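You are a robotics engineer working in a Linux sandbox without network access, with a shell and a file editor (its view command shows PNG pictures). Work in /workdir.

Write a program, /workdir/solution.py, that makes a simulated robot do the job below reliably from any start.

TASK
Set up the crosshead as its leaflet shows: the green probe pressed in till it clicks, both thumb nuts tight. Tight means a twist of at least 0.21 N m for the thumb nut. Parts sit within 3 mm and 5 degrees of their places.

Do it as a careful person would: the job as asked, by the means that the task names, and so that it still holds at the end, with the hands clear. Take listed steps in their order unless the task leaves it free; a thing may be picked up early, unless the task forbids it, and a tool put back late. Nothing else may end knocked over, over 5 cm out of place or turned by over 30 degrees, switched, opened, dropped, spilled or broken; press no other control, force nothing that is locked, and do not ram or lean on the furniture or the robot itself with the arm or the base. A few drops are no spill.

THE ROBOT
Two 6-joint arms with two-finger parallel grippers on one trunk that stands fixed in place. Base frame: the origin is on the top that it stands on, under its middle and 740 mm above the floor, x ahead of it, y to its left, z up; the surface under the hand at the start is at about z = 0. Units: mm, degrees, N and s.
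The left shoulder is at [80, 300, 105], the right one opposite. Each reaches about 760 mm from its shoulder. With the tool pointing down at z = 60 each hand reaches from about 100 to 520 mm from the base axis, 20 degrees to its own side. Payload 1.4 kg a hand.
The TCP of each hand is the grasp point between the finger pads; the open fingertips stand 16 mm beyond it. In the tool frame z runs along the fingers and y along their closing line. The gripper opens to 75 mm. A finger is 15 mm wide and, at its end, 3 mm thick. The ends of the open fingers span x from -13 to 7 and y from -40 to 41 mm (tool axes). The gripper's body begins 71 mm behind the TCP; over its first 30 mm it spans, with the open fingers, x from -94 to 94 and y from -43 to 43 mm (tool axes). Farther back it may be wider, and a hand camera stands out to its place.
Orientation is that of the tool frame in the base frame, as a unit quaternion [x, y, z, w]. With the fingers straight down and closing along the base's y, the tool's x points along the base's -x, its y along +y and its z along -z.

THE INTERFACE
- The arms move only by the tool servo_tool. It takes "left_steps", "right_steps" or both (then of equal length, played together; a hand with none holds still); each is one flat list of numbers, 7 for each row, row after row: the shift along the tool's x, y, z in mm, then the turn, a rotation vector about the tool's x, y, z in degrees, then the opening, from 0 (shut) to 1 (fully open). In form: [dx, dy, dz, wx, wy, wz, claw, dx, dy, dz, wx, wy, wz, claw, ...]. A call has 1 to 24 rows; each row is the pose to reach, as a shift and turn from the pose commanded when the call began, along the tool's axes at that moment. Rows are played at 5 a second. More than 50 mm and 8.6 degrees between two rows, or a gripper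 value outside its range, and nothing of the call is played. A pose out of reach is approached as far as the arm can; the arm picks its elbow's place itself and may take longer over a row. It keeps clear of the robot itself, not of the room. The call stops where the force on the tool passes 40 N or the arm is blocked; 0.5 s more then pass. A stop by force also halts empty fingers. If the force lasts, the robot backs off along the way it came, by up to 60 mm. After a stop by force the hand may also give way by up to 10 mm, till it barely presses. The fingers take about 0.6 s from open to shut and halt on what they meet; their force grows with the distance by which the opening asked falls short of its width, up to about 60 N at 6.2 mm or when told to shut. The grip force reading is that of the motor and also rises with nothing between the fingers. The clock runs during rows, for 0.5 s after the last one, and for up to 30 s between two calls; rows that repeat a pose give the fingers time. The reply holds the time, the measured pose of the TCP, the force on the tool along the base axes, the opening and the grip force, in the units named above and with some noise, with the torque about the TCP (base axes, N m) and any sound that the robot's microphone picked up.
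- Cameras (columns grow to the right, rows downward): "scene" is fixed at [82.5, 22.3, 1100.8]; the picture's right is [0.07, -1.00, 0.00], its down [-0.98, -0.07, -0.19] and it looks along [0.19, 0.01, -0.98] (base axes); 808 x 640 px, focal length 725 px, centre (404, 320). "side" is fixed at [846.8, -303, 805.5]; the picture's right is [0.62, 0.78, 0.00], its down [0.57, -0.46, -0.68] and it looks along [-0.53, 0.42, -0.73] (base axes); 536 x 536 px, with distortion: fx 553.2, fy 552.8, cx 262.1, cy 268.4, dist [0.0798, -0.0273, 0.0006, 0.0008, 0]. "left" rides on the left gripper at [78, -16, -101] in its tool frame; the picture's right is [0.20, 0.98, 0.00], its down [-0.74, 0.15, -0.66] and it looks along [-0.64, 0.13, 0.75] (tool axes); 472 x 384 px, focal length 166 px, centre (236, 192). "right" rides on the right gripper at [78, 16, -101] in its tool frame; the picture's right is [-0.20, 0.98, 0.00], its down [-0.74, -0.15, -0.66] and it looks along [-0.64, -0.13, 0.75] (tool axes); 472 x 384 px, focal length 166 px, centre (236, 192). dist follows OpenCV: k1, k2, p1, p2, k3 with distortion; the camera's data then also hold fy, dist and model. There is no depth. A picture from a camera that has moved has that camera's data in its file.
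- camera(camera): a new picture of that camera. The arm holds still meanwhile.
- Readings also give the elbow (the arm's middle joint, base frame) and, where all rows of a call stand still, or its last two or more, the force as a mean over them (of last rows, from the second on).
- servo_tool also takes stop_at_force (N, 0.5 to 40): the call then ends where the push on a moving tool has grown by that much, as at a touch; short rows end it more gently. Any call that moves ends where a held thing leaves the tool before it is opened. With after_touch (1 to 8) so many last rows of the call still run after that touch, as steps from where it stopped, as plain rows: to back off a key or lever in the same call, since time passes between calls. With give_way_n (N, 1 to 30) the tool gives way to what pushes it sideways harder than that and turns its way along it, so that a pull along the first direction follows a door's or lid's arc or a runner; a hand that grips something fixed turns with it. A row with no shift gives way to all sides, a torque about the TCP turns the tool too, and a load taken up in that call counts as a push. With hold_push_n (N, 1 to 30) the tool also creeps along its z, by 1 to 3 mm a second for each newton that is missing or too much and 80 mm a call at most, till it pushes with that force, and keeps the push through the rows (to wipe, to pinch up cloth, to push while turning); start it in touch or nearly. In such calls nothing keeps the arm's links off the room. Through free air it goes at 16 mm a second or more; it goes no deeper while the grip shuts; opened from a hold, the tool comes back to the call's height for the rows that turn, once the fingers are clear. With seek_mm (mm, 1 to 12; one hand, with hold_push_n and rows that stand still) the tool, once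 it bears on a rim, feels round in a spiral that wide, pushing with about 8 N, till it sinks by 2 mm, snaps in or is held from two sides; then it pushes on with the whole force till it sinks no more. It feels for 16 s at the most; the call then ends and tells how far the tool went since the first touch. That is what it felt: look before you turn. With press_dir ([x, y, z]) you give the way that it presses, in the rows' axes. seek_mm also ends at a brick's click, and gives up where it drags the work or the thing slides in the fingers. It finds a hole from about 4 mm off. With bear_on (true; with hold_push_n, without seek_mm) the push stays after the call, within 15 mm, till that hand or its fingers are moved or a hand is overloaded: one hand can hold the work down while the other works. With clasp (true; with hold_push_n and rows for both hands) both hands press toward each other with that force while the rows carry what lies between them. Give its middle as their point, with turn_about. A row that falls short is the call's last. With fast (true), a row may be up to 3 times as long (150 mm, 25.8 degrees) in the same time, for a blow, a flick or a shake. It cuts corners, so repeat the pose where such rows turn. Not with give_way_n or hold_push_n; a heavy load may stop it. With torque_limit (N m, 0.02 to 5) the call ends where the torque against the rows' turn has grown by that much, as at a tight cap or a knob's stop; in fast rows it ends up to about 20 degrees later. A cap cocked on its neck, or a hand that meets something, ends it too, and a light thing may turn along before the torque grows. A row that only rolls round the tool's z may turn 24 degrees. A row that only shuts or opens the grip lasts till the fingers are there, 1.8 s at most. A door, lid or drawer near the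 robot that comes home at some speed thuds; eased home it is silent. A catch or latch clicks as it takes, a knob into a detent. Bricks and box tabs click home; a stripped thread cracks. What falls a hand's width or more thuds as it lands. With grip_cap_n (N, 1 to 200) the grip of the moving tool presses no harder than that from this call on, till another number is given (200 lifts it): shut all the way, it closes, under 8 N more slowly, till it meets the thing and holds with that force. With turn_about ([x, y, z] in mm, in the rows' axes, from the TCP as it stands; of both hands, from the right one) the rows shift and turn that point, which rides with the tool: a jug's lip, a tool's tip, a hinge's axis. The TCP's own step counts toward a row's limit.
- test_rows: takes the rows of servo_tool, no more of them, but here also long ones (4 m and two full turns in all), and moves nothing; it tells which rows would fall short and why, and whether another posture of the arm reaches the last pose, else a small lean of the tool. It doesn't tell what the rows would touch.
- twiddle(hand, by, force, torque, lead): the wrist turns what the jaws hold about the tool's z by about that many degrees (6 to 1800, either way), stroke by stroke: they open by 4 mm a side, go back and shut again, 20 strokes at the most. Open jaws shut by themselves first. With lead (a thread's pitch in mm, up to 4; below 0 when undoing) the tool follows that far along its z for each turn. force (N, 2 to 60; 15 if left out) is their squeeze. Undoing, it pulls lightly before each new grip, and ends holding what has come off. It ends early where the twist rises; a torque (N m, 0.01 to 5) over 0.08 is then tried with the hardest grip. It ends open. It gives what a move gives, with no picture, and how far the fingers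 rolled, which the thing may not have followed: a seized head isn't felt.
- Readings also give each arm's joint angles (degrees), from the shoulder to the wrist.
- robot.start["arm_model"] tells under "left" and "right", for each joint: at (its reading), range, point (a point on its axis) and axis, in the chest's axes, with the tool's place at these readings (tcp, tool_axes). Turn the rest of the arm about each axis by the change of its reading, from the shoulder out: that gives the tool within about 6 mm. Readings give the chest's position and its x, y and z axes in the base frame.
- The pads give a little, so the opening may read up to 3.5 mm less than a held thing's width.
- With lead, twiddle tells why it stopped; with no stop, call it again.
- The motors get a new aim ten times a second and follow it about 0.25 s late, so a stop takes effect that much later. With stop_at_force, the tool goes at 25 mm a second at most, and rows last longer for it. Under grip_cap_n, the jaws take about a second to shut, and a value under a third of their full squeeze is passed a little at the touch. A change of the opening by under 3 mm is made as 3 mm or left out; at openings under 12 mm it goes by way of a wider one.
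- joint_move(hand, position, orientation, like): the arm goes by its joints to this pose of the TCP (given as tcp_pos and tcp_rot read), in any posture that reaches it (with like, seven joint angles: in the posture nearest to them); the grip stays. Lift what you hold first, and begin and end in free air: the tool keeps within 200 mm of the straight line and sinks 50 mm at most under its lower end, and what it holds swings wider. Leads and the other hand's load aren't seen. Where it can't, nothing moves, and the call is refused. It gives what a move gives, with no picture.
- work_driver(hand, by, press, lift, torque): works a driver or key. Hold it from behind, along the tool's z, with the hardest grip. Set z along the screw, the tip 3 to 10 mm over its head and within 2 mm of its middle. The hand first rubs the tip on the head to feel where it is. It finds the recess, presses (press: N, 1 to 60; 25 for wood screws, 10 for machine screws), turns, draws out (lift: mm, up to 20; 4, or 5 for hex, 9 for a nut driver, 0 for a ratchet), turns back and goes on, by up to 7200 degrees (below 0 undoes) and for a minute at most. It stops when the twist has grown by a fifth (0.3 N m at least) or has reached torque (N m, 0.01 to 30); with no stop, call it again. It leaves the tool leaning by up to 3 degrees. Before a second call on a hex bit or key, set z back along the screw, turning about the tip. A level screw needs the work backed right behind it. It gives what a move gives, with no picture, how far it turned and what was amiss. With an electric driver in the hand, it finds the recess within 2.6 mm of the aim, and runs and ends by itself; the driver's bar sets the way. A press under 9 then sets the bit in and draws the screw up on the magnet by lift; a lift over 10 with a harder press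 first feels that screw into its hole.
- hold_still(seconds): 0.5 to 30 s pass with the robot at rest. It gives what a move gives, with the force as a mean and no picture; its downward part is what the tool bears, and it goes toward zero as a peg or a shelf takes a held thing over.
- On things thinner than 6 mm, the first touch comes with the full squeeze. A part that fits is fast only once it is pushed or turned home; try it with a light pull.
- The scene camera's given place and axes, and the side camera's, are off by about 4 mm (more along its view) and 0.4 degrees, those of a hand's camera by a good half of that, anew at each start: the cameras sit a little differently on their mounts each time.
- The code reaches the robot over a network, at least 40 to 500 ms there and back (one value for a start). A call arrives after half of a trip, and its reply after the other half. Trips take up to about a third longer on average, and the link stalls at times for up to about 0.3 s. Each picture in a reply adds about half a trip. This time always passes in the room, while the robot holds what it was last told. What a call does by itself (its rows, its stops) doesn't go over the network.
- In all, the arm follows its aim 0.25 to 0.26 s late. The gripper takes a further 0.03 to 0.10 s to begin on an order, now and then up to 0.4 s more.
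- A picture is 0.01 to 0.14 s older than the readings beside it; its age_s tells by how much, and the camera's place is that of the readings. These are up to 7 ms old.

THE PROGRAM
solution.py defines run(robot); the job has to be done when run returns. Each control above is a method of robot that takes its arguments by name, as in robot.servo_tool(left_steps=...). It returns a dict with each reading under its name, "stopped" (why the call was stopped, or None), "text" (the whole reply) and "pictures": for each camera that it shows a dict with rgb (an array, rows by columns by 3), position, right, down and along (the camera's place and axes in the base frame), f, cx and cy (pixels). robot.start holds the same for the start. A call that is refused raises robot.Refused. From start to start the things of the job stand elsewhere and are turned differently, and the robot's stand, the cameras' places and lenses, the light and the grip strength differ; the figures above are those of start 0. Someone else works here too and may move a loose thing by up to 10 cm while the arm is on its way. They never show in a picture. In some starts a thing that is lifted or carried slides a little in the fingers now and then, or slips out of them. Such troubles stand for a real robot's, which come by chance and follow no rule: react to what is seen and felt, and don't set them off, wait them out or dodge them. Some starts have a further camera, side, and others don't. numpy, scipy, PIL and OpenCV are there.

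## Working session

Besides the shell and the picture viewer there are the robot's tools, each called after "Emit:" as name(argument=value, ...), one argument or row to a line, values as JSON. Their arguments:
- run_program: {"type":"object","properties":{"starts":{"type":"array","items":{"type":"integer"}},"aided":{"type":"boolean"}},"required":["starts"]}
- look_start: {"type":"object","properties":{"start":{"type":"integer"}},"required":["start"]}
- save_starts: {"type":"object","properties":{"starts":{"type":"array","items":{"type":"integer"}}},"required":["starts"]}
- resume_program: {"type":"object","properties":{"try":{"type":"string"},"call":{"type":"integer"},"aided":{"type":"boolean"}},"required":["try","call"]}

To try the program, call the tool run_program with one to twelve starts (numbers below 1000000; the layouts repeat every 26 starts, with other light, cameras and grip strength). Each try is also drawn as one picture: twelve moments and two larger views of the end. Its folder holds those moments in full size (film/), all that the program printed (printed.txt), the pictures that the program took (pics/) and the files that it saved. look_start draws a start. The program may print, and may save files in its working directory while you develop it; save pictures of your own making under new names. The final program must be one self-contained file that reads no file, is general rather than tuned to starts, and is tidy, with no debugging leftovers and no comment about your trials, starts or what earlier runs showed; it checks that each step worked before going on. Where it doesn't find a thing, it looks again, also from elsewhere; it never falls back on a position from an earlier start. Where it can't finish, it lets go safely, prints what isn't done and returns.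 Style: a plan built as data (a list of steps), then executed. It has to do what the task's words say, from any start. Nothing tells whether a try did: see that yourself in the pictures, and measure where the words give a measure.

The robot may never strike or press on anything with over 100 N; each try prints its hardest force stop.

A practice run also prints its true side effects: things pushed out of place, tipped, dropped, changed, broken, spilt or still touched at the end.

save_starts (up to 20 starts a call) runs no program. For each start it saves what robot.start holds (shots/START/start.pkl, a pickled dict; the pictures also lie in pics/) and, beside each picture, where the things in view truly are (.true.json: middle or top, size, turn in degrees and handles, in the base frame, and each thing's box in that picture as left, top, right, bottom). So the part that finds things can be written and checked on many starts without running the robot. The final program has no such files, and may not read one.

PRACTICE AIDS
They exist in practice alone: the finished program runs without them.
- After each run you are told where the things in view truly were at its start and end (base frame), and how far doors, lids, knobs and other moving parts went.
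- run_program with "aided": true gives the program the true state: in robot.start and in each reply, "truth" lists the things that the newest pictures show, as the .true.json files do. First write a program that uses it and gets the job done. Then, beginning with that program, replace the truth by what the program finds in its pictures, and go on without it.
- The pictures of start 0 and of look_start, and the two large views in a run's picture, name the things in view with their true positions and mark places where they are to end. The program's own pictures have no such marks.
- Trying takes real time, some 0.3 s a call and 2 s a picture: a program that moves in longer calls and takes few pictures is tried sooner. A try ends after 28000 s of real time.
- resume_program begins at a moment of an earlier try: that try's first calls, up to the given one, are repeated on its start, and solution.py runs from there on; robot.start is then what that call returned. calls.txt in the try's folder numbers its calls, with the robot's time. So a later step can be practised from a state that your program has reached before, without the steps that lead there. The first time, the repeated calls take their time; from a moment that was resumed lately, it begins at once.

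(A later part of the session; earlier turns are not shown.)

Emit:
run_program(
  starts=[249,250,251,252,253,254,255,256,257,258,259,260],
)

```text
start 249: the program ran to its end; ended at 1413 s after 919 calls; force stops 0; side effects: none; picture: runs/066_start249/film.png
truly, at the start (base frame, mm): flow sleeve middle [485.0, 170.0, 20.0], turned -103.0 degrees; brass guider middle [179.0, 184.0, 22.0], turned -26.0 degrees; melt ring middle [397.0, -15.0, 8.0], turned 115.0 degrees; die carrier middle [476.0, 315.0, 11.0], turned 155.0 degrees; nosed die middle [370.0, 282.0, 13.0], turned -22.0 degrees; clamp plate middle [287.0, -193.0, 5.0], turned 2.0 degrees; thrust collar middle [257.0, -133.0, 5.0], turned -134.0 degrees; thrust collar middle [304.0, -43.0, 5.0], turned -10.0 degrees; cartridge heater middle [439.0, 48.0, 29.0], turned -92.0 degrees; cartridge heater middle [99.0, 79.0, 29.0], turned -72.0 degrees; cartridge heater middle [540.0, -18.0, 29.0], turned -100.0 degrees; cartridge heater middle [605.0, -245.0, 29.0], turned 90.0 degrees; thumb nut middle [624.0, -177.0, 7.0], turned -72.0 degrees; thumb nut middle [239.0, 6.0, 7.0], turned 153.0 degrees; heat probe middle [470.0, -5.0, 45.0], turned -90.0 degrees; crosshead leaflet middle [685.0, 141.0, 133.0], turned -91.0 degrees
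truly, at the end (base frame, mm): flow sleeve middle [325.0, 125.0, 60.0], turned -173.0 degrees; brass guider middle [324.0, 125.0, 90.0], turned -106.0 degrees; melt ring middle [324.0, 126.0, 88.0], turned -176.0 degrees; die carrier middle [324.0, 126.0, 101.0], turned 96.0 degrees; nosed die middle [325.0, 125.0, 117.0], turned -81.0 degrees; clamp plate middle [326.0, 125.0, 126.0], turned 90.0 degrees; thrust collar middle [325.0, 83.0, 135.0], turned -110.0 degrees; thrust collar middle [326.0, 167.0, 136.0], turned 20.0 degrees; cartridge heater middle [365.0, 85.0, 61.0], turned -62.0 degrees; cartridge heater middle [365.0, 165.0, 61.0], turned -21.0 degrees; cartridge heater middle [285.0, 165.0, 61.0], turned -90.0 degrees; cartridge heater middle [285.0, 85.0, 61.0], turned 119.0 degrees; thumb nut middle [325.0, 83.0, 146.0], turned 129.0 degrees; thumb nut middle [325.0, 167.0, 147.0], turned -29.0 degrees; heat probe middle [283.0, 125.0, 69.0], turned -48.0 degrees
The crosshead is set up.

start 250: the program ran to its end; ended at 1543 s after 958 calls; force stops 0; side effects: none; picture: runs/066_start250/film.png
truly, at the start (base frame, mm): flow sleeve middle [273.0, 301.0, 20.0], turned -73.0 degrees; brass guider middle [347.0, 344.0, 22.0], turned 81.0 degrees; melt ring middle [456.0, 112.0, 8.0], turned 178.0 degrees; die carrier middle [213.0, 389.0, 11.0], turned 49.0 degrees; nosed die middle [492.0, 238.0, 13.0], turned 168.0 degrees; clamp plate middle [100.0, 3.0, 5.0], turned -107.0 degrees; thrust collar middle [430.0, 253.0, 5.0], turned -86.0 degrees; thrust collar middle [385.0, -94.0, 5.0], turned 69.0 degrees; cartridge heater middle [301.0, 32.0, 29.0], turned -76.0 degrees; cartridge heater middle [531.0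, -179.0, 29.0], turned 66.0 degrees; cartridge heater middle [196.0, 22.0, 29.0], turned 174.0 degrees; cartridge heater middle [474.0, 32.0, 29.0], turned -135.0 degrees; thumb nut middle [276.0, -103.0, 7.0], turned 67.0 degrees; thumb nut middle [288.0, -23.0, 7.0], turned 93.0 degrees; heat probe middle [470.0, -5.0, 45.0], turned -90.0 degrees; crosshead leaflet middle [678.0, 203.0, 133.0], turned -89.0 degrees
truly, at the end (base frame, mm): flow sleeve middle [325.0, 125.0, 60.0], turned -164.0 degrees; brass guider middle [325.0, 125.0, 90.0], turned -19.0 degrees; melt ring middle [325.0, 126.0, 88.0], turned 88.0 degrees; die carrier middle [325.0, 126.0, 101.0], turned 169.0 degrees; nosed die middle [325.0, 126.0, 117.0], turned 118.0 degrees; clamp plate middle [325.0, 126.0, 126.0], turned -90.0 degrees; thrust collar middle [326.0, 166.0, 136.0], turned -95.0 degrees; thrust collar middle [325.0, 83.0, 135.0], turned 71.0 degrees; cartridge heater middle [365.0, 85.0, 61.0], turned -14.0 degrees; cartridge heater middle [285.0, 85.0, 61.0], turned 76.0 degrees; cartridge heater middle [365.0, 165.0, 61.0], turned -107.0 degrees; cartridge heater middle [285.0, 165.0, 61.0], turned -55.0 degrees; thumb nut middle [325.0, 83.0, 146.0], turned -71.0 degrees; thumb nut middle [325.0, 167.0, 147.0], turned -73.0 degrees; heat probe middle [283.0, 125.0, 69.0], turned -47.0 degrees
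The crosshead is set up.

start 251: the program ran to its end; ended at 1362 s after 1028 calls; force stops 0; side effects: none; picture: runs/066_start251/film.png
truly, at the start (base frame, mm): flow sleeve middle [562.0, 528.0, 20.0], turned -146.0 degrees; brass guider middle [511.0, 337.0, 22.0], turned -164.0 degrees; melt ring middle [340.0, 371.0, 8.0], turned -178.0 degrees; die carrier middle [294.0, 537.0, 11.0], turned -166.0 degrees; nosed die middle [173.0, 260.0, 13.0], turned 115.0 degrees; clamp plate middle [492.0, 233.0, 5.0], turned -168.0 degrees; thrust collar middle [619.0, -38.0, 5.0], turned -15.0 degrees; thrust collar middle [418.0, 99.0, 5.0], turned -87.0 degrees; cartridge heater middle [519.0, 122.0, 29.0], turned -126.0 degrees; cartridge heater middle [361.0, 75.0, 29.0], turned -29.0 degrees; cartridge heater middle [357.0, 16.0, 29.0], turned -106.0 degrees; cartridge heater middle [305.0, -170.0, 29.0], turned -153.0 degrees; thumb nut middle [204.0, 53.0, 7.0], turned -138.0 degrees; thumb nut middle [304.0, 66.0, 7.0], turned -77.0 degrees; heat probe middle [470.0, 95.0, 45.0], turned -90.0 degrees; crosshead leaflet middle [665.0, 263.0, 133.0], turned -90.0 degrees
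truly, at the end (base frame, mm): flow sleeve middle [325.0, 225.0, 60.0], turned -147.0 degrees; melt ring middle [324.0, 226.0, 88.0], turned 92.0 degrees; die carrier middle [324.0, 226.0, 101.0], turned 84.0 degrees; nosed die middle [324.0, 226.0, 117.0], turned -78.0 degrees; clamp plate middle [325.0, 225.0, 126.0], turned 89.0 degrees; thrust collar middle [325.0, 183.0, 135.0], turned -8.0 degrees; thrust collar middle [326.0, 267.0, 136.0], turned -98.0 degrees; cartridge heater middle [285.0, 185.0, 61.0], turned -116.0 degrees; cartridge heater middle [365.0, 265.0, 61.0], turned 32.0 degrees; cartridge heater middle [365.0, 185.0, 61.0], turned -76.0 degrees; cartridge heater middle [285.0, 265.0, 61.0], turned -84.0 degrees; thumb nut middle [325.0, 267.0, 147.0], turned 77.0 degrees; thumb nut middle [325.0, 183.0, 146.0], turned 149.0 degrees; heat probe middle [283.0, 225.0, 70.0], turned -60.0 degrees
The crosshead is set up.

start 252: the program ran to its end; ended at 1351 s after 1073 calls; force stops 0; side effects: none; picture: runs/066_start252/film.png
truly, at the start (base frame, mm): flow sleeve middle [152.0, 72.0, 20.0], turned 133.0 degrees; brass guider middle [482.0, -45.0, 22.0], turned 157.0 degrees; melt ring middle [176.0, -43.0, 8.0], turned 8.0 degrees; die carrier middle [431.0, 38.0, 11.0], turned -169.0 degrees; nosed die middle [583.0, 110.0, 13.0], turned 9.0 degrees; clamp plate middle [160.0, -194.0, 5.0], turned 68.0 degrees; thrust collar middle [243.0, -340.0, 5.0], turned 119.0 degrees; thrust collar middle [529.0, -199.0, 5.0], turned 89.0 degrees; cartridge heater middle [290.0, -495.0, 29.0], turned 15.0 degrees; cartridge heater middle [392.0, -338.0, 29.0], turned 173.0 degrees; cartridge heater middle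 [114.0, -136.0, 7.0], turned -178.0 degrees; cartridge heater middle [611.0, -468.0, 29.0], turned 24.0 degrees; thumb nut middle [437.0, -200.0, 7.0], turned 87.0 degrees; thumb nut middle [519.0, -296.0, 7.0], turned 8.0 degrees; heat probe middle [470.0, -305.0, 45.0], turned -90.0 degrees; tooling clipboard middle [650.0, 305.0, 6.0], turned -83.0 degrees
truly, at the end (base frame, mm): flow sleeve middle [325.0, -175.0, 60.0], turned 143.0 degrees; brass guider middle [325.0, -174.0, 90.0], turned -143.0 degrees; melt ring middle [324.0, -174.0, 88.0], turned 17.0 degrees; die carrier middle [325.0, -174.0, 101.0], turned -139.0 degrees; nosed die middle [324.0, -174.0, 117.0], turned -61.0 degrees; clamp plate middle [325.0, -175.0, 126.0], turned 89.0 degrees; thrust collar middle [326.0, -133.0, 136.0], turned 151.0 degrees; thrust collar middle [325.0, -218.0, 135.0], turned 63.0 degrees; cartridge heater middle [365.0, -135.0, 61.0], turned 75.0 degrees; cartridge heater middle [365.0, -215.0, 61.0], turned 164.0 degrees; cartridge heater middle [286.0, -215.0, 61.0], turned -135.0 degrees; cartridge heater middle [285.0, -135.0, 61.0], turned 44.0 degrees; thumb nut middle [325.0, -217.0, 146.0], turned -4.0 degrees; thumb nut middle [325.0, -133.0, 147.0], turned 58.0 degrees; heat probe middle [283.0, -175.0, 70.0], turned -91.0 degrees
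The crosshead is set up.

start 253: the program ran to its end; ended at 2399 s after 1288 calls; force stops 0; side effects: none; picture: runs/066_start253/film.png
truly, at the start (base frame, mm): flow sleeve middle [277.0, 608.0, 20.0], turned 95.0 degrees; brass guider middle [441.0, 282.0, 22.0], turned -78.0 degrees; melt ring middle [414.0, 410.0, 8.0], turned 46.0 degrees; die carrier middle [184.0, 351.0, 11.0], turned -156.0 degrees; nosed die middle [431.0, 495.0, 13.0], turned -80.0 degrees; clamp plate middle [318.0, 23.0, 5.0], turned 21.0 degrees; thrust collar middle [327.0, -120.0, 5.0], turned 97.0 degrees; thrust collar middle [480.0, 209.0, 5.0], turned 140.0 degrees; cartridge heater middle [499.0, -130.0, 29.0], turned -94.0 degrees; cartridge heater middle [408.0, 67.0, 29.0], turned -56.0 degrees; cartridge heater middle [226.0, 19.0, 29.0], turned 116.0 degrees; cartridge heater middle [439.0, 194.0, 29.0], turned 98.0 degrees; thumb nut middle [682.0, 22.0, 7.0], turned -31.0 degrees; thumb nut middle [565.0, -14.0, 7.0], turned -114.0 degrees; heat probe middle [470.0, 95.0, 45.0], turned -90.0 degrees; crosshead leaflet middle [653.0, 283.0, 133.0], turned -93.0 degrees
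truly, at the end (base frame, mm): flow sleeve middle [325.0, 225.0, 60.0], turned -55.0 degrees; brass guider middle [325.0, 225.0, 90.0], turned 172.0 degrees; melt ring middle [324.0, 225.0, 88.0], turned -54.0 degrees; die carrier middle [324.0, 225.0, 101.0], turned -116.0 degrees; nosed die middle [325.0, 225.0, 117.0], turned -167.0 degrees; clamp plate middle [325.0, 226.0, 126.0], turned -90.0 degrees; thrust collar middle [326.0, 267.0, 136.0], turned 148.0 degrees; thrust collar middle [325.0, 182.0, 135.0], turned 82.0 degrees; cartridge heater middle [285.0, 185.0, 61.0], turned -95.0 degrees; cartridge heater middle [285.0, 265.0, 61.0], turned -15.0 degrees; cartridge heater middle [365.0, 265.0, 61.0], turned -165.0 degrees; cartridge heater middle [365.0, 185.0, 61.0], turned 117.0 degrees; thumb nut middle [325.0, 183.0, 147.0], turned 138.0 degrees; thumb nut middle [325.0, 267.0, 147.0], turned 65.0 degrees; heat probe middle [283.0, 225.0, 69.0], turned -61.0 degrees
The crosshead is set up.

start 254: the program ran to its end; ended at 1445 s after 877 calls; force stops 0; side effects: none; picture: runs/066_start254/film.png
truly, at the start (base frame, mm): flow sleeve middle [202.0, -166.0, 20.0], turned -40.0 degrees; brass guider middle [171.0, 46.0, 22.0], turned -72.0 degrees; melt ring middle [278.0, -287.0, 8.0], turned 7.0 degrees; die carrier middle [268.0, 1.0, 11.0], turned -117.0 degrees; nosed die middle [84.0, -122.0, 13.0], turned -53.0 degrees; clamp plate middle [577.0, -333.0, 5.0], turned 138.0 degrees; thrust collar middle [474.0, -116.0, 5.0], turned 70.0 degrees; thrust collar middle [266.0, -378.0, 5.0], turned 50.0 degrees; cartridge heater middle [585.0, -477.0, 29.0], turned 64.0 degrees; cartridge heater middle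 [440.0, -223.0, 29.0], turned -176.0 degrees; cartridge heater middle [411.0, -40.0, 29.0], turned -121.0 degrees; cartridge heater middle [482.0, -373.0, 29.0], turned -99.0 degrees; thumb nut middle [476.0, -268.0, 7.0], turned -50.0 degrees; thumb nut middle [501.0, -463.0, 7.0], turned -84.0 degrees; heat probe middle [548.0, -166.0, 45.0], turned -45.0 degrees; tooling clipboard middle [244.0, 392.0, 6.0], turned -38.0 degrees
truly, at the end (base frame, mm): flow sleeve middle [353.0, -177.0, 60.0], turned -104.0 degrees; brass guider middle [353.0, -177.0, 90.0], turned 165.0 degrees; melt ring middle [353.0, -177.0, 88.0], turned 62.0 degrees; die carrier middle [353.0, -177.0, 101.0], turned 159.0 degrees; nosed die middle [353.0, -177.0, 117.0], turned -138.0 degrees; clamp plate middle [353.0, -176.0, 126.0], turned 134.0 degrees; thrust collar middle [383.0, -207.0, 135.0], turned 94.0 degrees; thrust collar middle [325.0, -146.0, 136.0], turned 123.0 degrees; cartridge heater middle [354.0, -233.0, 61.0], turned 138.0 degrees; cartridge heater middle [410.0, -177.0, 61.0], turned -102.0 degrees; cartridge heater middle [297.0, -177.0, 61.0], turned -126.0 degrees; cartridge heater middle [353.0, -120.0, 61.0], turned -24.0 degrees; thumb nut middle [324.0, -147.0, 147.0], turned 59.0 degrees; thumb nut middle [383.0, -207.0, 147.0], turned 144.0 degrees; heat probe middle [324.0, -207.0, 69.0], turned -20.0 degrees
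The crosshead is set up.

start 255: the program ran to its end; ended at 1321 s after 983 calls; force stops 0; side effects: none; picture: runs/066_start255/film.png
truly, at the start (base frame, mm): flow sleeve middle [283.0, -317.0, 20.0], turned -16.0 degrees; brass guider middle [439.0, -9.0, 22.0], turned 90.0 degrees; melt ring middle [532.0, -332.0, 8.0], turned -85.0 degrees; die carrier middle [324.0, 197.0, 11.0], turned 62.0 degrees; nosed die middle [145.0, 21.0, 13.0], turned -38.0 degrees; clamp plate middle [471.0, -169.0, 5.0], turned -53.0 degrees; thrust collar middle [181.0, -191.0, 5.0], turned -180.0 degrees; thrust collar middle [258.0, -55.0, 5.0], turned -167.0 degrees; cartridge heater middle [375.0, -583.0, 29.0], turned 22.0 degrees; cartridge heater middle [528.0, -270.0, 29.0], turned 152.0 degrees; cartridge heater middle [368.0, -298.0, 29.0], turned -26.0 degrees; cartridge heater middle [519.0, -414.0, 29.0], turned -113.0 degrees; thumb nut middle [319.0, -388.0, 7.0], turned 99.0 degrees; thumb nut middle [320.0, -481.0, 7.0], turned -29.0 degrees; heat probe middle [470.0, -305.0, 45.0], turned -90.0 degrees; tooling clipboard middle [650.0, 305.0, 6.0], turned -83.0 degrees
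truly, at the end (base frame, mm): flow sleeve middle [325.0, -175.0, 60.0], turned 73.0 degrees; brass guider middle [325.0, -175.0, 90.0], turned 140.0 degrees; melt ring middle [324.0, -174.0, 88.0], turned 28.0 degrees; die carrier middle [325.0, -174.0, 101.0], turned 11.0 degrees; nosed die middle [325.0, -174.0, 117.0], turned -59.0 degrees; clamp plate middle [325.0, -175.0, 126.0], turned 89.0 degrees; thrust collar middle [324.0, -217.0, 135.0], turned 166.0 degrees; thrust collar middle [326.0, -133.0, 136.0], turned 133.0 degrees; cartridge heater middle [365.0, -215.0, 61.0], turned 41.0 degrees; cartridge heater middle [285.0, -215.0, 61.0], turned 150.0 degrees; cartridge heater middle [365.0, -135.0, 61.0], turned -6.0 degrees; cartridge heater middle [285.0, -135.0, 61.0], turned -112.0 degrees; thumb nut middle [325.0, -133.0, 147.0], turned -177.0 degrees; thumb nut middle [325.0, -217.0, 146.0], turned 123.0 degrees; heat probe middle [283.0, -175.0, 69.0], turned -90.0 degrees
The crosshead is set up.

start 256: the program ran to its end; ended at 1088 s after 837 calls; force stops 1, the hardest at 40 N; side effects: none; picture: runs/066_start256/film.png
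truly, at the start (base frame, mm): flow sleeve middle [400.0, 460.0, 20.0], turned -129.0 degrees; brass guider middle [377.0, 232.0, 22.0], turned 81.0 degrees; melt ring middle [506.0, 251.0, 8.0], turned -1.0 degrees; die carrier middle [431.0, 335.0, 11.0], turned -99.0 degrees; nosed die middle [475.0, 136.0, 13.0], turned -43.0 degrees; clamp plate middle [300.0, -104.0, 5.0], turned -96.0 degrees; thrust collar middle [400.0, -249.0, 5.0], turned 97.0 degrees; thrust collar middle [184.0, 188.0, 5.0], turned -47.0 degrees; cartridge heater middle [445.0, 221.0, 29.0], turned -89.0 degrees; cartridge heater middle [424.0, 35.0, 29.0], turned -171.0 degrees; cartridge heater middle [546.0, 38.0, 29.0], turned -173.0 degrees; cartridge heater middle [524.0, 130.0, 29.0], turned -151.0 degrees; thumb nut middle [261.0, -300.0, 7.0], turned 74.0 degrees; thumb nut middle [369.0, -58.0, 7.0], turned 153.0 degrees; heat probe middle [470.0, -5.0, 45.0], turned -90.0 degrees; die polish tin middle [680.0, -405.0, 18.0], turned -42.0 degrees
truly, at the end (base frame, mm): flow sleeve middle [325.0, 125.0, 60.0], turned 122.0 degrees; brass guider middle [325.0, 125.0, 90.0], turned -79.0 degrees; melt ring middle [325.0, 125.0, 88.0], turned -70.0 degrees; die carrier middle [325.0, 125.0, 101.0], turned -169.0 degrees; nosed die middle [325.0, 125.0, 117.0], turned -103.0 degrees; clamp plate middle [326.0, 125.0, 126.0], turned -90.0 degrees; thrust collar middle [325.0, 83.0, 135.0], turned 148.0 degrees; thrust collar middle [326.0, 167.0, 136.0], turned -69.0 degrees; cartridge heater middle [365.0, 165.0, 61.0], turned -58.0 degrees; cartridge heater middle [365.0, 85.0, 61.0], turned -100.0 degrees; cartridge heater middle [285.0, 85.0, 61.0], turned -140.0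 degrees; cartridge heater middle [285.0, 165.0, 61.0], turned -121.0 degrees; thumb nut middle [325.0, 83.0, 146.0], turned 15.0 degrees; thumb nut middle [325.0, 167.0, 148.0], turned -22.0 degrees; heat probe middle [283.0, 125.0, 69.0], turned -48.0 degrees
The crosshead is set up.

start 257: the program ran to its end; ended at 1103 s after 858 calls; force stops 0; side effects: none; picture: runs/066_start257/film.png
truly, at the start (base frame, mm): flow sleeve middle [425.0, 484.0, 20.0], turned -93.0 degrees; brass guider middle [229.0, 472.0, 22.0], turned 106.0 degrees; melt ring middle [300.0, 386.0, 8.0], turned -94.0 degrees; die carrier middle [401.0, 394.0, 11.0], turned 53.0 degrees; nosed die middle [288.0, 452.0, 13.0], turned 127.0 degrees; clamp plate middle [196.0, 99.0, 5.0], turned 74.0 degrees; thrust collar middle [444.0, 168.0, 5.0], turned 8.0 degrees; thrust collar middle [442.0, 233.0, 5.0], turned -138.0 degrees; cartridge heater middle [407.0, 63.0, 29.0], turned 62.0 degrees; cartridge heater middle [511.0, -160.0, 29.0], turned -64.0 degrees; cartridge heater middle [303.0, 9.0, 29.0], turned -99.0 degrees; cartridge heater middle [342.0, -123.0, 29.0], turned -92.0 degrees; thumb nut middle [348.0, -57.0, 7.0], turned 159.0 degrees; thumb nut middle [562.0, -29.0, 7.0], turned -138.0 degrees; heat probe middle [470.0, 95.0, 45.0], turned -90.0 degrees; crosshead leaflet middle [651.0, 275.0, 133.0], turned -82.0 degrees
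truly, at the end (base frame, mm): flow sleeve middle [325.0, 225.0, 60.0], turned 147.0 degrees; brass guider middle [325.0, 225.0, 90.0], turned -33.0 degrees; melt ring middle [326.0, 225.0, 88.0], turned 167.0 degrees; die carrier middle [325.0, 226.0, 101.0], turned -37.0 degrees; nosed die middle [325.0, 226.0, 117.0], turned 37.0 degrees; clamp plate middle [325.0, 226.0, 126.0], turned 89.0 degrees; thrust collar middle [326.0, 267.0, 136.0], turned 78.0 degrees; thrust collar middle [325.0, 183.0, 135.0], turned -59.0 degrees; cartridge heater middle [365.0, 185.0, 61.0], turned 72.0 degrees; cartridge heater middle [285.0, 185.0, 61.0], turned -46.0 degrees; cartridge heater middle [365.0, 265.0, 61.0], turned -29.0 degrees; cartridge heater middle [285.0, 265.0, 61.0], turned -71.0 degrees; thumb nut middle [325.0, 267.0, 147.0], turned -65.0 degrees; thumb nut middle [325.0, 183.0, 147.0], turned 72.0 degrees; heat probe middle [283.0, 225.0, 69.0], turned -60.0 degrees
The crosshead is set up.

start 258: the program ran to its end; ended at 1249 s after 839 calls; force stops 0; side effects: none; picture: runs/066_start258/film.png
truly, at the start (base frame, mm): flow sleeve middle [361.0, 624.0, 20.0], turned -17.0 degrees; brass guider middle [367.0, 379.0, 22.0], turned 111.0 degrees; melt ring middle [165.0, 200.0, 8.0], turned -33.0 degrees; die carrier middle [186.0, 390.0, 11.0], turned -140.0 degrees; nosed die middle [314.0, 445.0, 13.0], turned 78.0 degrees; clamp plate middle [334.0, -38.0, 5.0], turned -163.0 degrees; thrust collar middle [405.0, 78.0, 5.0], turned -27.0 degrees; thrust collar middle [251.0, 74.0, 5.0], turned -37.0 degrees; cartridge heater middle [204.0, 105.0, 29.0], turned 178.0 degrees; cartridge heater middle [511.0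, -53.0, 29.0], turned -52.0 degrees; cartridge heater middle [470.0, 240.0, 29.0], turned -171.0 degrees; cartridge heater middle [376.0, -143.0, 29.0], turned 161.0 degrees; thumb nut middle [156.0, 56.0, 7.0], turned 95.0 degrees; thumb nut middle [547.0, 56.0, 7.0], turned -141.0 degrees; heat probe middle [470.0, 95.0, 45.0], turned -90.0 degrees; crosshead leaflet middle [657.0, 338.0, 133.0], turned -95.0 degrees
truly, at the end (base frame, mm): flow sleeve middle [325.0, 225.0, 60.0], turned -147.0 degrees; brass guider middle [325.0, 225.0, 90.0], turned 11.0 degrees; melt ring middle [325.0, 225.0, 88.0], turned -113.0 degrees; die carrier middle [324.0, 226.0, 101.0], turned 80.0 degrees; nosed die middle [325.0, 226.0, 117.0], turned -13.0 degrees; clamp plate middle [326.0, 226.0, 126.0], turned 90.0 degrees; thrust collar middle [325.0, 183.0, 135.0], turned -18.0 degrees; thrust collar middle [326.0, 267.0, 136.0], turned 4.0 degrees; cartridge heater middle [365.0, 265.0, 61.0], turned -114.0 degrees; cartridge heater middle [285.0, 185.0, 61.0], turned -20.0 degrees; cartridge heater middle [365.0, 185.0, 61.0], turned 178.0 degrees; cartridge heater middle [285.0, 265.0, 61.0], turned -130.0 degrees; thumb nut middle [325.0, 267.0, 148.0], turned -50.0 degrees; thumb nut middle [325.0, 183.0, 146.0], turned 24.0 degrees; heat probe middle [283.0, 225.0, 69.0], turned -60.0 degrees
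The crosshead is set up.

start 259: the program ran to its end; ended at 1076 s after 854 calls; force stops 0; side effects: none; picture: runs/066_start259/film.png
truly, at the start (base frame, mm): flow sleeve middle [306.0, 429.0, 20.0], turned 124.0 degrees; brass guider middle [333.0, 512.0, 22.0], turned 33.0 degrees; melt ring middle [502.0, 347.0, 8.0], turned 17.0 degrees; die carrier middle [204.0, 359.0, 11.0], turned 3.0 degrees; nosed die middle [481.0, 209.0, 13.0], turned -165.0 degrees; clamp plate middle [268.0, -41.0, 5.0], turned 152.0 degrees; thrust collar middle [230.0, 93.0, 5.0], turned -164.0 degrees; thrust collar middle [532.0, 208.0, 5.0], turned 162.0 degrees; cartridge heater middle [549.0, 128.0, 29.0], turned 44.0 degrees; cartridge heater middle [274.0, 65.0, 29.0], turned 142.0 degrees; cartridge heater middle [333.0, 10.0, 29.0], turned 53.0 degrees; cartridge heater middle [212.0, -138.0, 29.0], turned -148.0 degrees; thumb nut middle [505.0, 144.0, 7.0], turned 167.0 degrees; thumb nut middle [323.0, 65.0, 7.0], turned 163.0 degrees; heat probe middle [470.0, 95.0, 45.0], turned -90.0 degrees; crosshead leaflet middle [687.0, 302.0, 133.0], turned -90.0 degrees
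truly, at the end (base frame, mm): flow sleeve middle [325.0, 225.0, 60.0], turned 4.0 degrees; brass guider middle [325.0, 225.0, 90.0], turned -98.0 degrees; melt ring middle [325.0, 225.0, 88.0], turned -73.0 degrees; die carrier middle [324.0, 225.0, 101.0], turned -127.0 degrees; nosed die middle [325.0, 225.0, 117.0], turned 125.0 degrees; clamp plate middle [325.0, 224.0, 126.0], turned 90.0 degrees; thrust collar middle [326.0, 267.0, 136.0], turned -124.0 degrees; thrust collar middle [325.0, 184.0, 135.0], turned 134.0 degrees; cartridge heater middle [285.0, 185.0, 61.0], turned 74.0 degrees; cartridge heater middle [365.0, 265.0, 61.0], turned -147.0 degrees; cartridge heater middle [365.0, 185.0, 61.0], turned 74.0 degrees; cartridge heater middle [285.0, 265.0, 61.0], turned -67.0 degrees; thumb nut middle [325.0, 183.0, 146.0], turned -68.0 degrees; thumb nut middle [325.0, 267.0, 147.0], turned -38.0 degrees; heat probe middle [283.0, 225.0, 69.0], turned -60.0 degrees
The crosshead is set up.

start 260: the program ran to its end; ended at 1160 s after 935 calls; force stops 0; side effects: none; picture: runs/066_start260/film.png
truly, at the start (base frame, mm): flow sleeve middle [339.0, 306.0, 20.0], turned -126.0 degrees; brass guider middle [468.0, 252.0, 22.0], turned -176.0 degrees; melt ring middle [242.0, 438.0, 8.0], turned 2.0 degrees; die carrier middle [524.0, 328.0, 11.0], turned 9.0 degrees; nosed die middle [230.0, 236.0, 13.0], turned -85.0 degrees; clamp plate middle [245.0, -90.0, 5.0], turned -106.0 degrees; thrust collar middle [448.0, 147.0, 5.0], turned 154.0 degrees; thrust collar middle [282.0, -207.0, 5.0], turned 37.0 degrees; cartridge heater middle [552.0, 87.0, 29.0], turned -161.0 degrees; cartridge heater middle [210.0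, 9.0, 29.0], turned -168.0 degrees; cartridge heater middle [421.0, 26.0, 29.0], turned 98.0 degrees; cartridge heater middle [430.0, -316.0, 29.0], turned 170.0 degrees; thumb nut middle [325.0, -144.0, 7.0], turned 171.0 degrees; thumb nut middle [146.0, 137.0, 7.0], turned -137.0 degrees; heat probe middle [470.0, -5.0, 45.0], turned -90.0 degrees; die polish tin middle [680.0, -405.0, 18.0], turned -42.0 degrees
truly, at the end (base frame, mm): flow sleeve middle [325.0, 125.0, 60.0], turned 144.0 degrees; brass guider middle [325.0, 125.0, 90.0], turned 104.0 degrees; melt ring middle [325.0, 126.0, 88.0], turned -119.0 degrees; die carrier middle [325.0, 126.0, 101.0], turned -61.0 degrees; nosed die middle [325.0, 126.0, 117.0], turned -166.0 degrees; clamp plate middle [325.0, 125.0, 126.0], turned -91.0 degrees; thrust collar middle [325.0, 82.0, 135.0], turned 172.0 degrees; thrust collar middle [326.0, 167.0, 136.0], turned 44.0 degrees; cartridge heater middle [285.0, 165.0, 61.0], turned -131.0 degrees; cartridge heater middle [365.0, 165.0, 61.0], turned -88.0 degrees; cartridge heater middle [365.0, 85.0, 61.0], turned 39.0 degrees; cartridge heater middle [285.0, 85.0, 61.0], turned 180.0 degrees; thumb nut middle [325.0, 83.0, 146.0], turned -57.0 degrees; thumb nut middle [325.0, 167.0, 147.0], turned -101.0 degrees; heat probe middle [283.0, 125.0, 69.0], turned -48.0 degrees
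The crosshead is set up.
```

```bash
cd /workdir && cmp solution.py final_065.py && echo same && ls runs | grep 066 && ls runs/066_start251 && cat runs/066_start251/printed.txt | tail -30 && cat dev/t93.py && cat dev/t94.py
```

```text
same
066_start249
066_start250
066_start251
066_start252
066_start253
066_start254
066_start255
066_start256
066_start257
066_start258
066_start259
066_start260
calls.txt
film
film.png
pics
printed.txt
solution.py
The crosshead is set up.
import glob,os,json,cv2,numpy as np,re
tiles=[]
for r in sorted(glob.glob('runs/065_start2*')):
    calls=[l.split() for l in open(r+'/calls.txt')]
    fs=sorted(glob.glob(r+'/pics/*.png'),key=lambda f:int(os.path.basename(f).split('_')[0]))
    fs=[f for f in fs if not os.path.basename(f).startswith('000')]
    cams=[c for c in calls if c[3]=='camera']
    ok=len(cams)==len(fs)
    jm=[(int(c[0]),float(c[1])) for c in calls if c[3]=='joint_move']
    sc=[(int(c[0]),float(c[1])) for c,f in zip(cams,fs) if 'scene' in f]
    print(r[-3:],ok,len(cams),len(fs),'joint_moves',jm,'scene',sc[2:])
import glob,os,json,cv2,numpy as np,sys
def pics(s):
    r='runs/065_start%d'%s
    calls=[l.split() for l in open(r+'/calls.txt')]
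    fs=sorted(glob.glob(r+'/pics/*.png'),key=lambda f:int(os.path.basename(f).split('_')[0]))
    fs=[f for f in fs if not os.path.basename(f).startswith('000')]
    return [(int(c[0]),f) for c,f in zip([c for c in calls if c[3]=='camera'],fs)]
def tile(s,call,after=False):
    P=pics(s); c,f=[p for p in P if p[0]>=call][0] if after else [p for p in P if p[0]<call and 'scene' not in p[1]][-1]
    im=cv2.imread(f); im=cv2.resize(im[20:330,60:420] if 'scene' not in f else im,(300,258),interpolation=cv2.INTER_AREA); cv2.putText(im,'%d c%d (%d)'%(s,c,call),(4,16),0,.55,(0,255,255),2); return im
ev=eval(sys.argv[1]); T=[tile(*e) for e in ev]
while len(T)%6: T.append(0*T[0])
cv2.imwrite('tmp/a.png',np.vstack([np.hstack(T[i:i+6]) for i in range(0,len(T),6)]))
```

View /workdir/runs/066_start251/film.png

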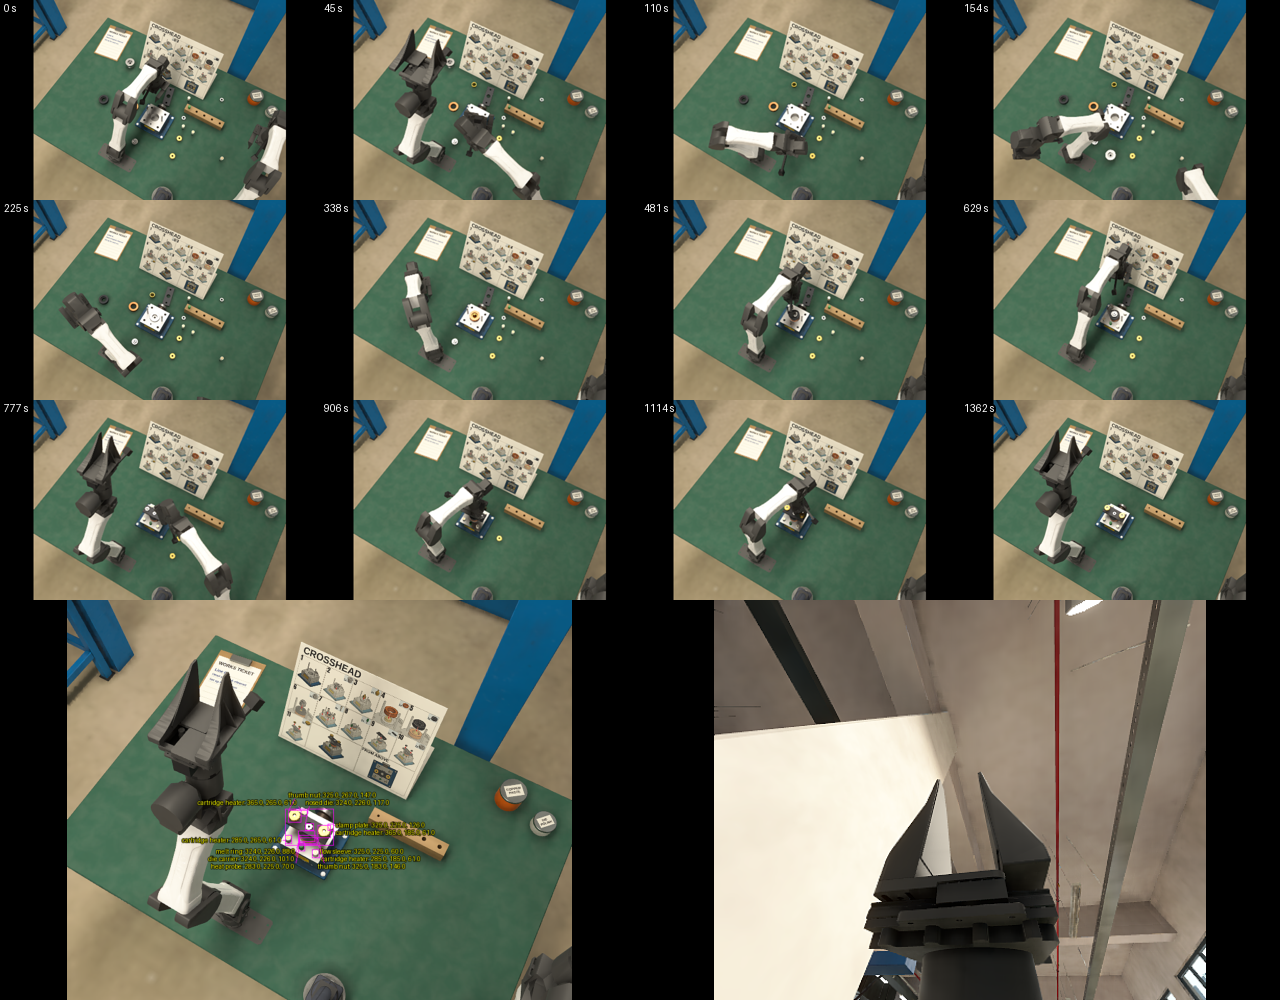

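```bash
cd /workdir && ls runs/066_start251/film && sed 's/065_start/066_start/' dev/t93.py > dev/t93b.py && sed 's/065_start/066_start/' dev/t94.py > dev/t94b.py && python dev/t93b.py; python - <<'E'
import cv2,glob,numpy as np
fs=sorted(glob.glob('/workdir/runs/066_start251/film/*'))
print(fs)
T=[]
for f in fs[4:7]:
    im=cv2.imread(f); h,w=im.shape[:2]; print(im.shape)
    c=im[int(h*.40):int(h*.75),int(w*.33):int(w*.62)]
    T.append(cv2.resize(c,(500,480),interpolation=cv2.INTER_CUBIC))
cv2.imwrite('/workdir/tmp/g251.png',np.hstack(T))
E
grep -n -i "force\|stop" runs/066_start256/calls.txt | cut -c1-200 | head -20; head -3 runs/066_start256/calls.txt | cut -c1-250
```

```text
00_0s.png
01_45s.png
02_110s.png
03_154s.png
04_225s.png
05_338s.png
06_481s.png
07_629s.png
08_777s.png
09_906s.png
10_1114s.png
11_1362s.png
249 True 147 147 joint_moves [] scene [(119, 209.6)]
250 True 146 146 joint_moves [(339, 594.0), (376, 639.1)] scene [(117, 225.9), (344, 608.8), (380, 652.0)]
251 True 175 175 joint_moves [(78, 135.0), (80, 140.1)] scene [(7, 21.9), (82, 145.1), (85, 154.2), (129, 224.8), (132, 238.4), (245, 402.2), (248, 409.7)]
252 True 152 152 joint_moves [] scene []
253 True 238 238 joint_moves [(535, 717.0), (557, 782.2), (845, 1699.4), (910, 1905.2)] scene [(539, 730.0), (561, 795.0), (578, 855.3), (600, 917.2), (617, 973.3), (646, 1062.2), (663, 1120.8), (691, 1208.7), (717, 1293.5), (741, 1367.6), (758, 1435.6), (785, 1516.3), (812, 1592.1), (833, 1657.8), (849, 1712.3), (875, 1790.3), (897, 1855.6), (914, 1917.2)]
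254 True 135 135 joint_moves [] scene []
255 True 138 138 joint_moves [] scene []
256 True 140 140 joint_moves [(322, 409.4), (379, 474.9)] scene []
257 True 132 132 joint_moves [] scene []
258 True 136 136 joint_moves [] scene [(7, 22.7), (11, 37.7)]
259 True 137 137 joint_moves [] scene [(7, 20.9)]
260 True 132 132 joint_moves [] scene []
['/workdir/runs/066_start251/film/00_0s.png', '/workdir/runs/066_start251/film/01_45s.png', '/workdir/runs/066_start251/film/02_110s.png', '/workdir/runs/066_start251/film/03_154s.png', '/workdir/runs/066_start251/film/04_225s.png', '/workdir/runs/066_start251/film/05_338s.png', '/workdir/runs/066_start251/film/06_481s.png', '/workdir/runs/066_start251/film/07_629s.png', '/workdir/runs/066_start251/film/08_777s.png', '/workdir/runs/066_start251/film/09_906s.png', '/workdir/runs/066_start251/film/10_1114s.png', '/workdir/runs/066_start251/film/11_1362s.png']
(400, 640, 3)
(400, 640, 3)
(400, 640, 3)
1 5.9 s servo_tool
2 10.9 s servo_tool
3 11.0 s camera
```

View /workdir/tmp/g251.png

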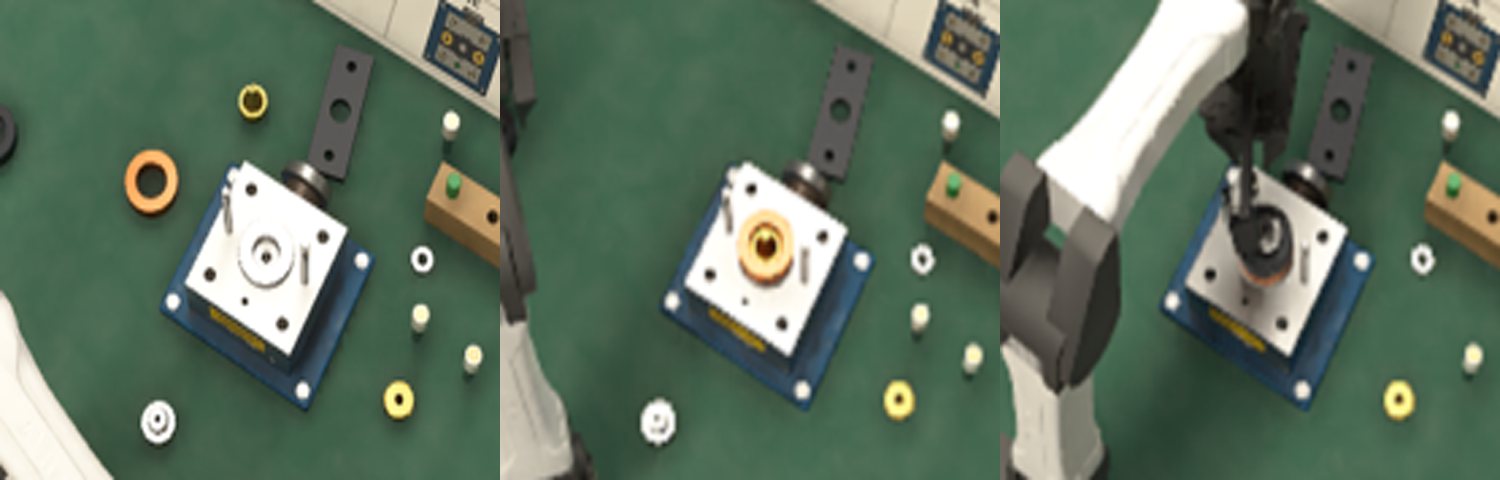

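```bash
cd /workdir && python dev/t94b.py "[(251,60),(251,70),(251,78),(251,82,True),(251,85,True),(251,129,True),(250,330),(250,339),(250,344,True),(250,376),(250,380,True),(250,117,True),(253,525),(253,535),(253,539,True),(253,600,True),(253,785,True),(253,914,True),(256,322),(256,330,True),(256,379),(256,385,True),(249,119),(249,119,True)]"
```

```text
(no output)
```

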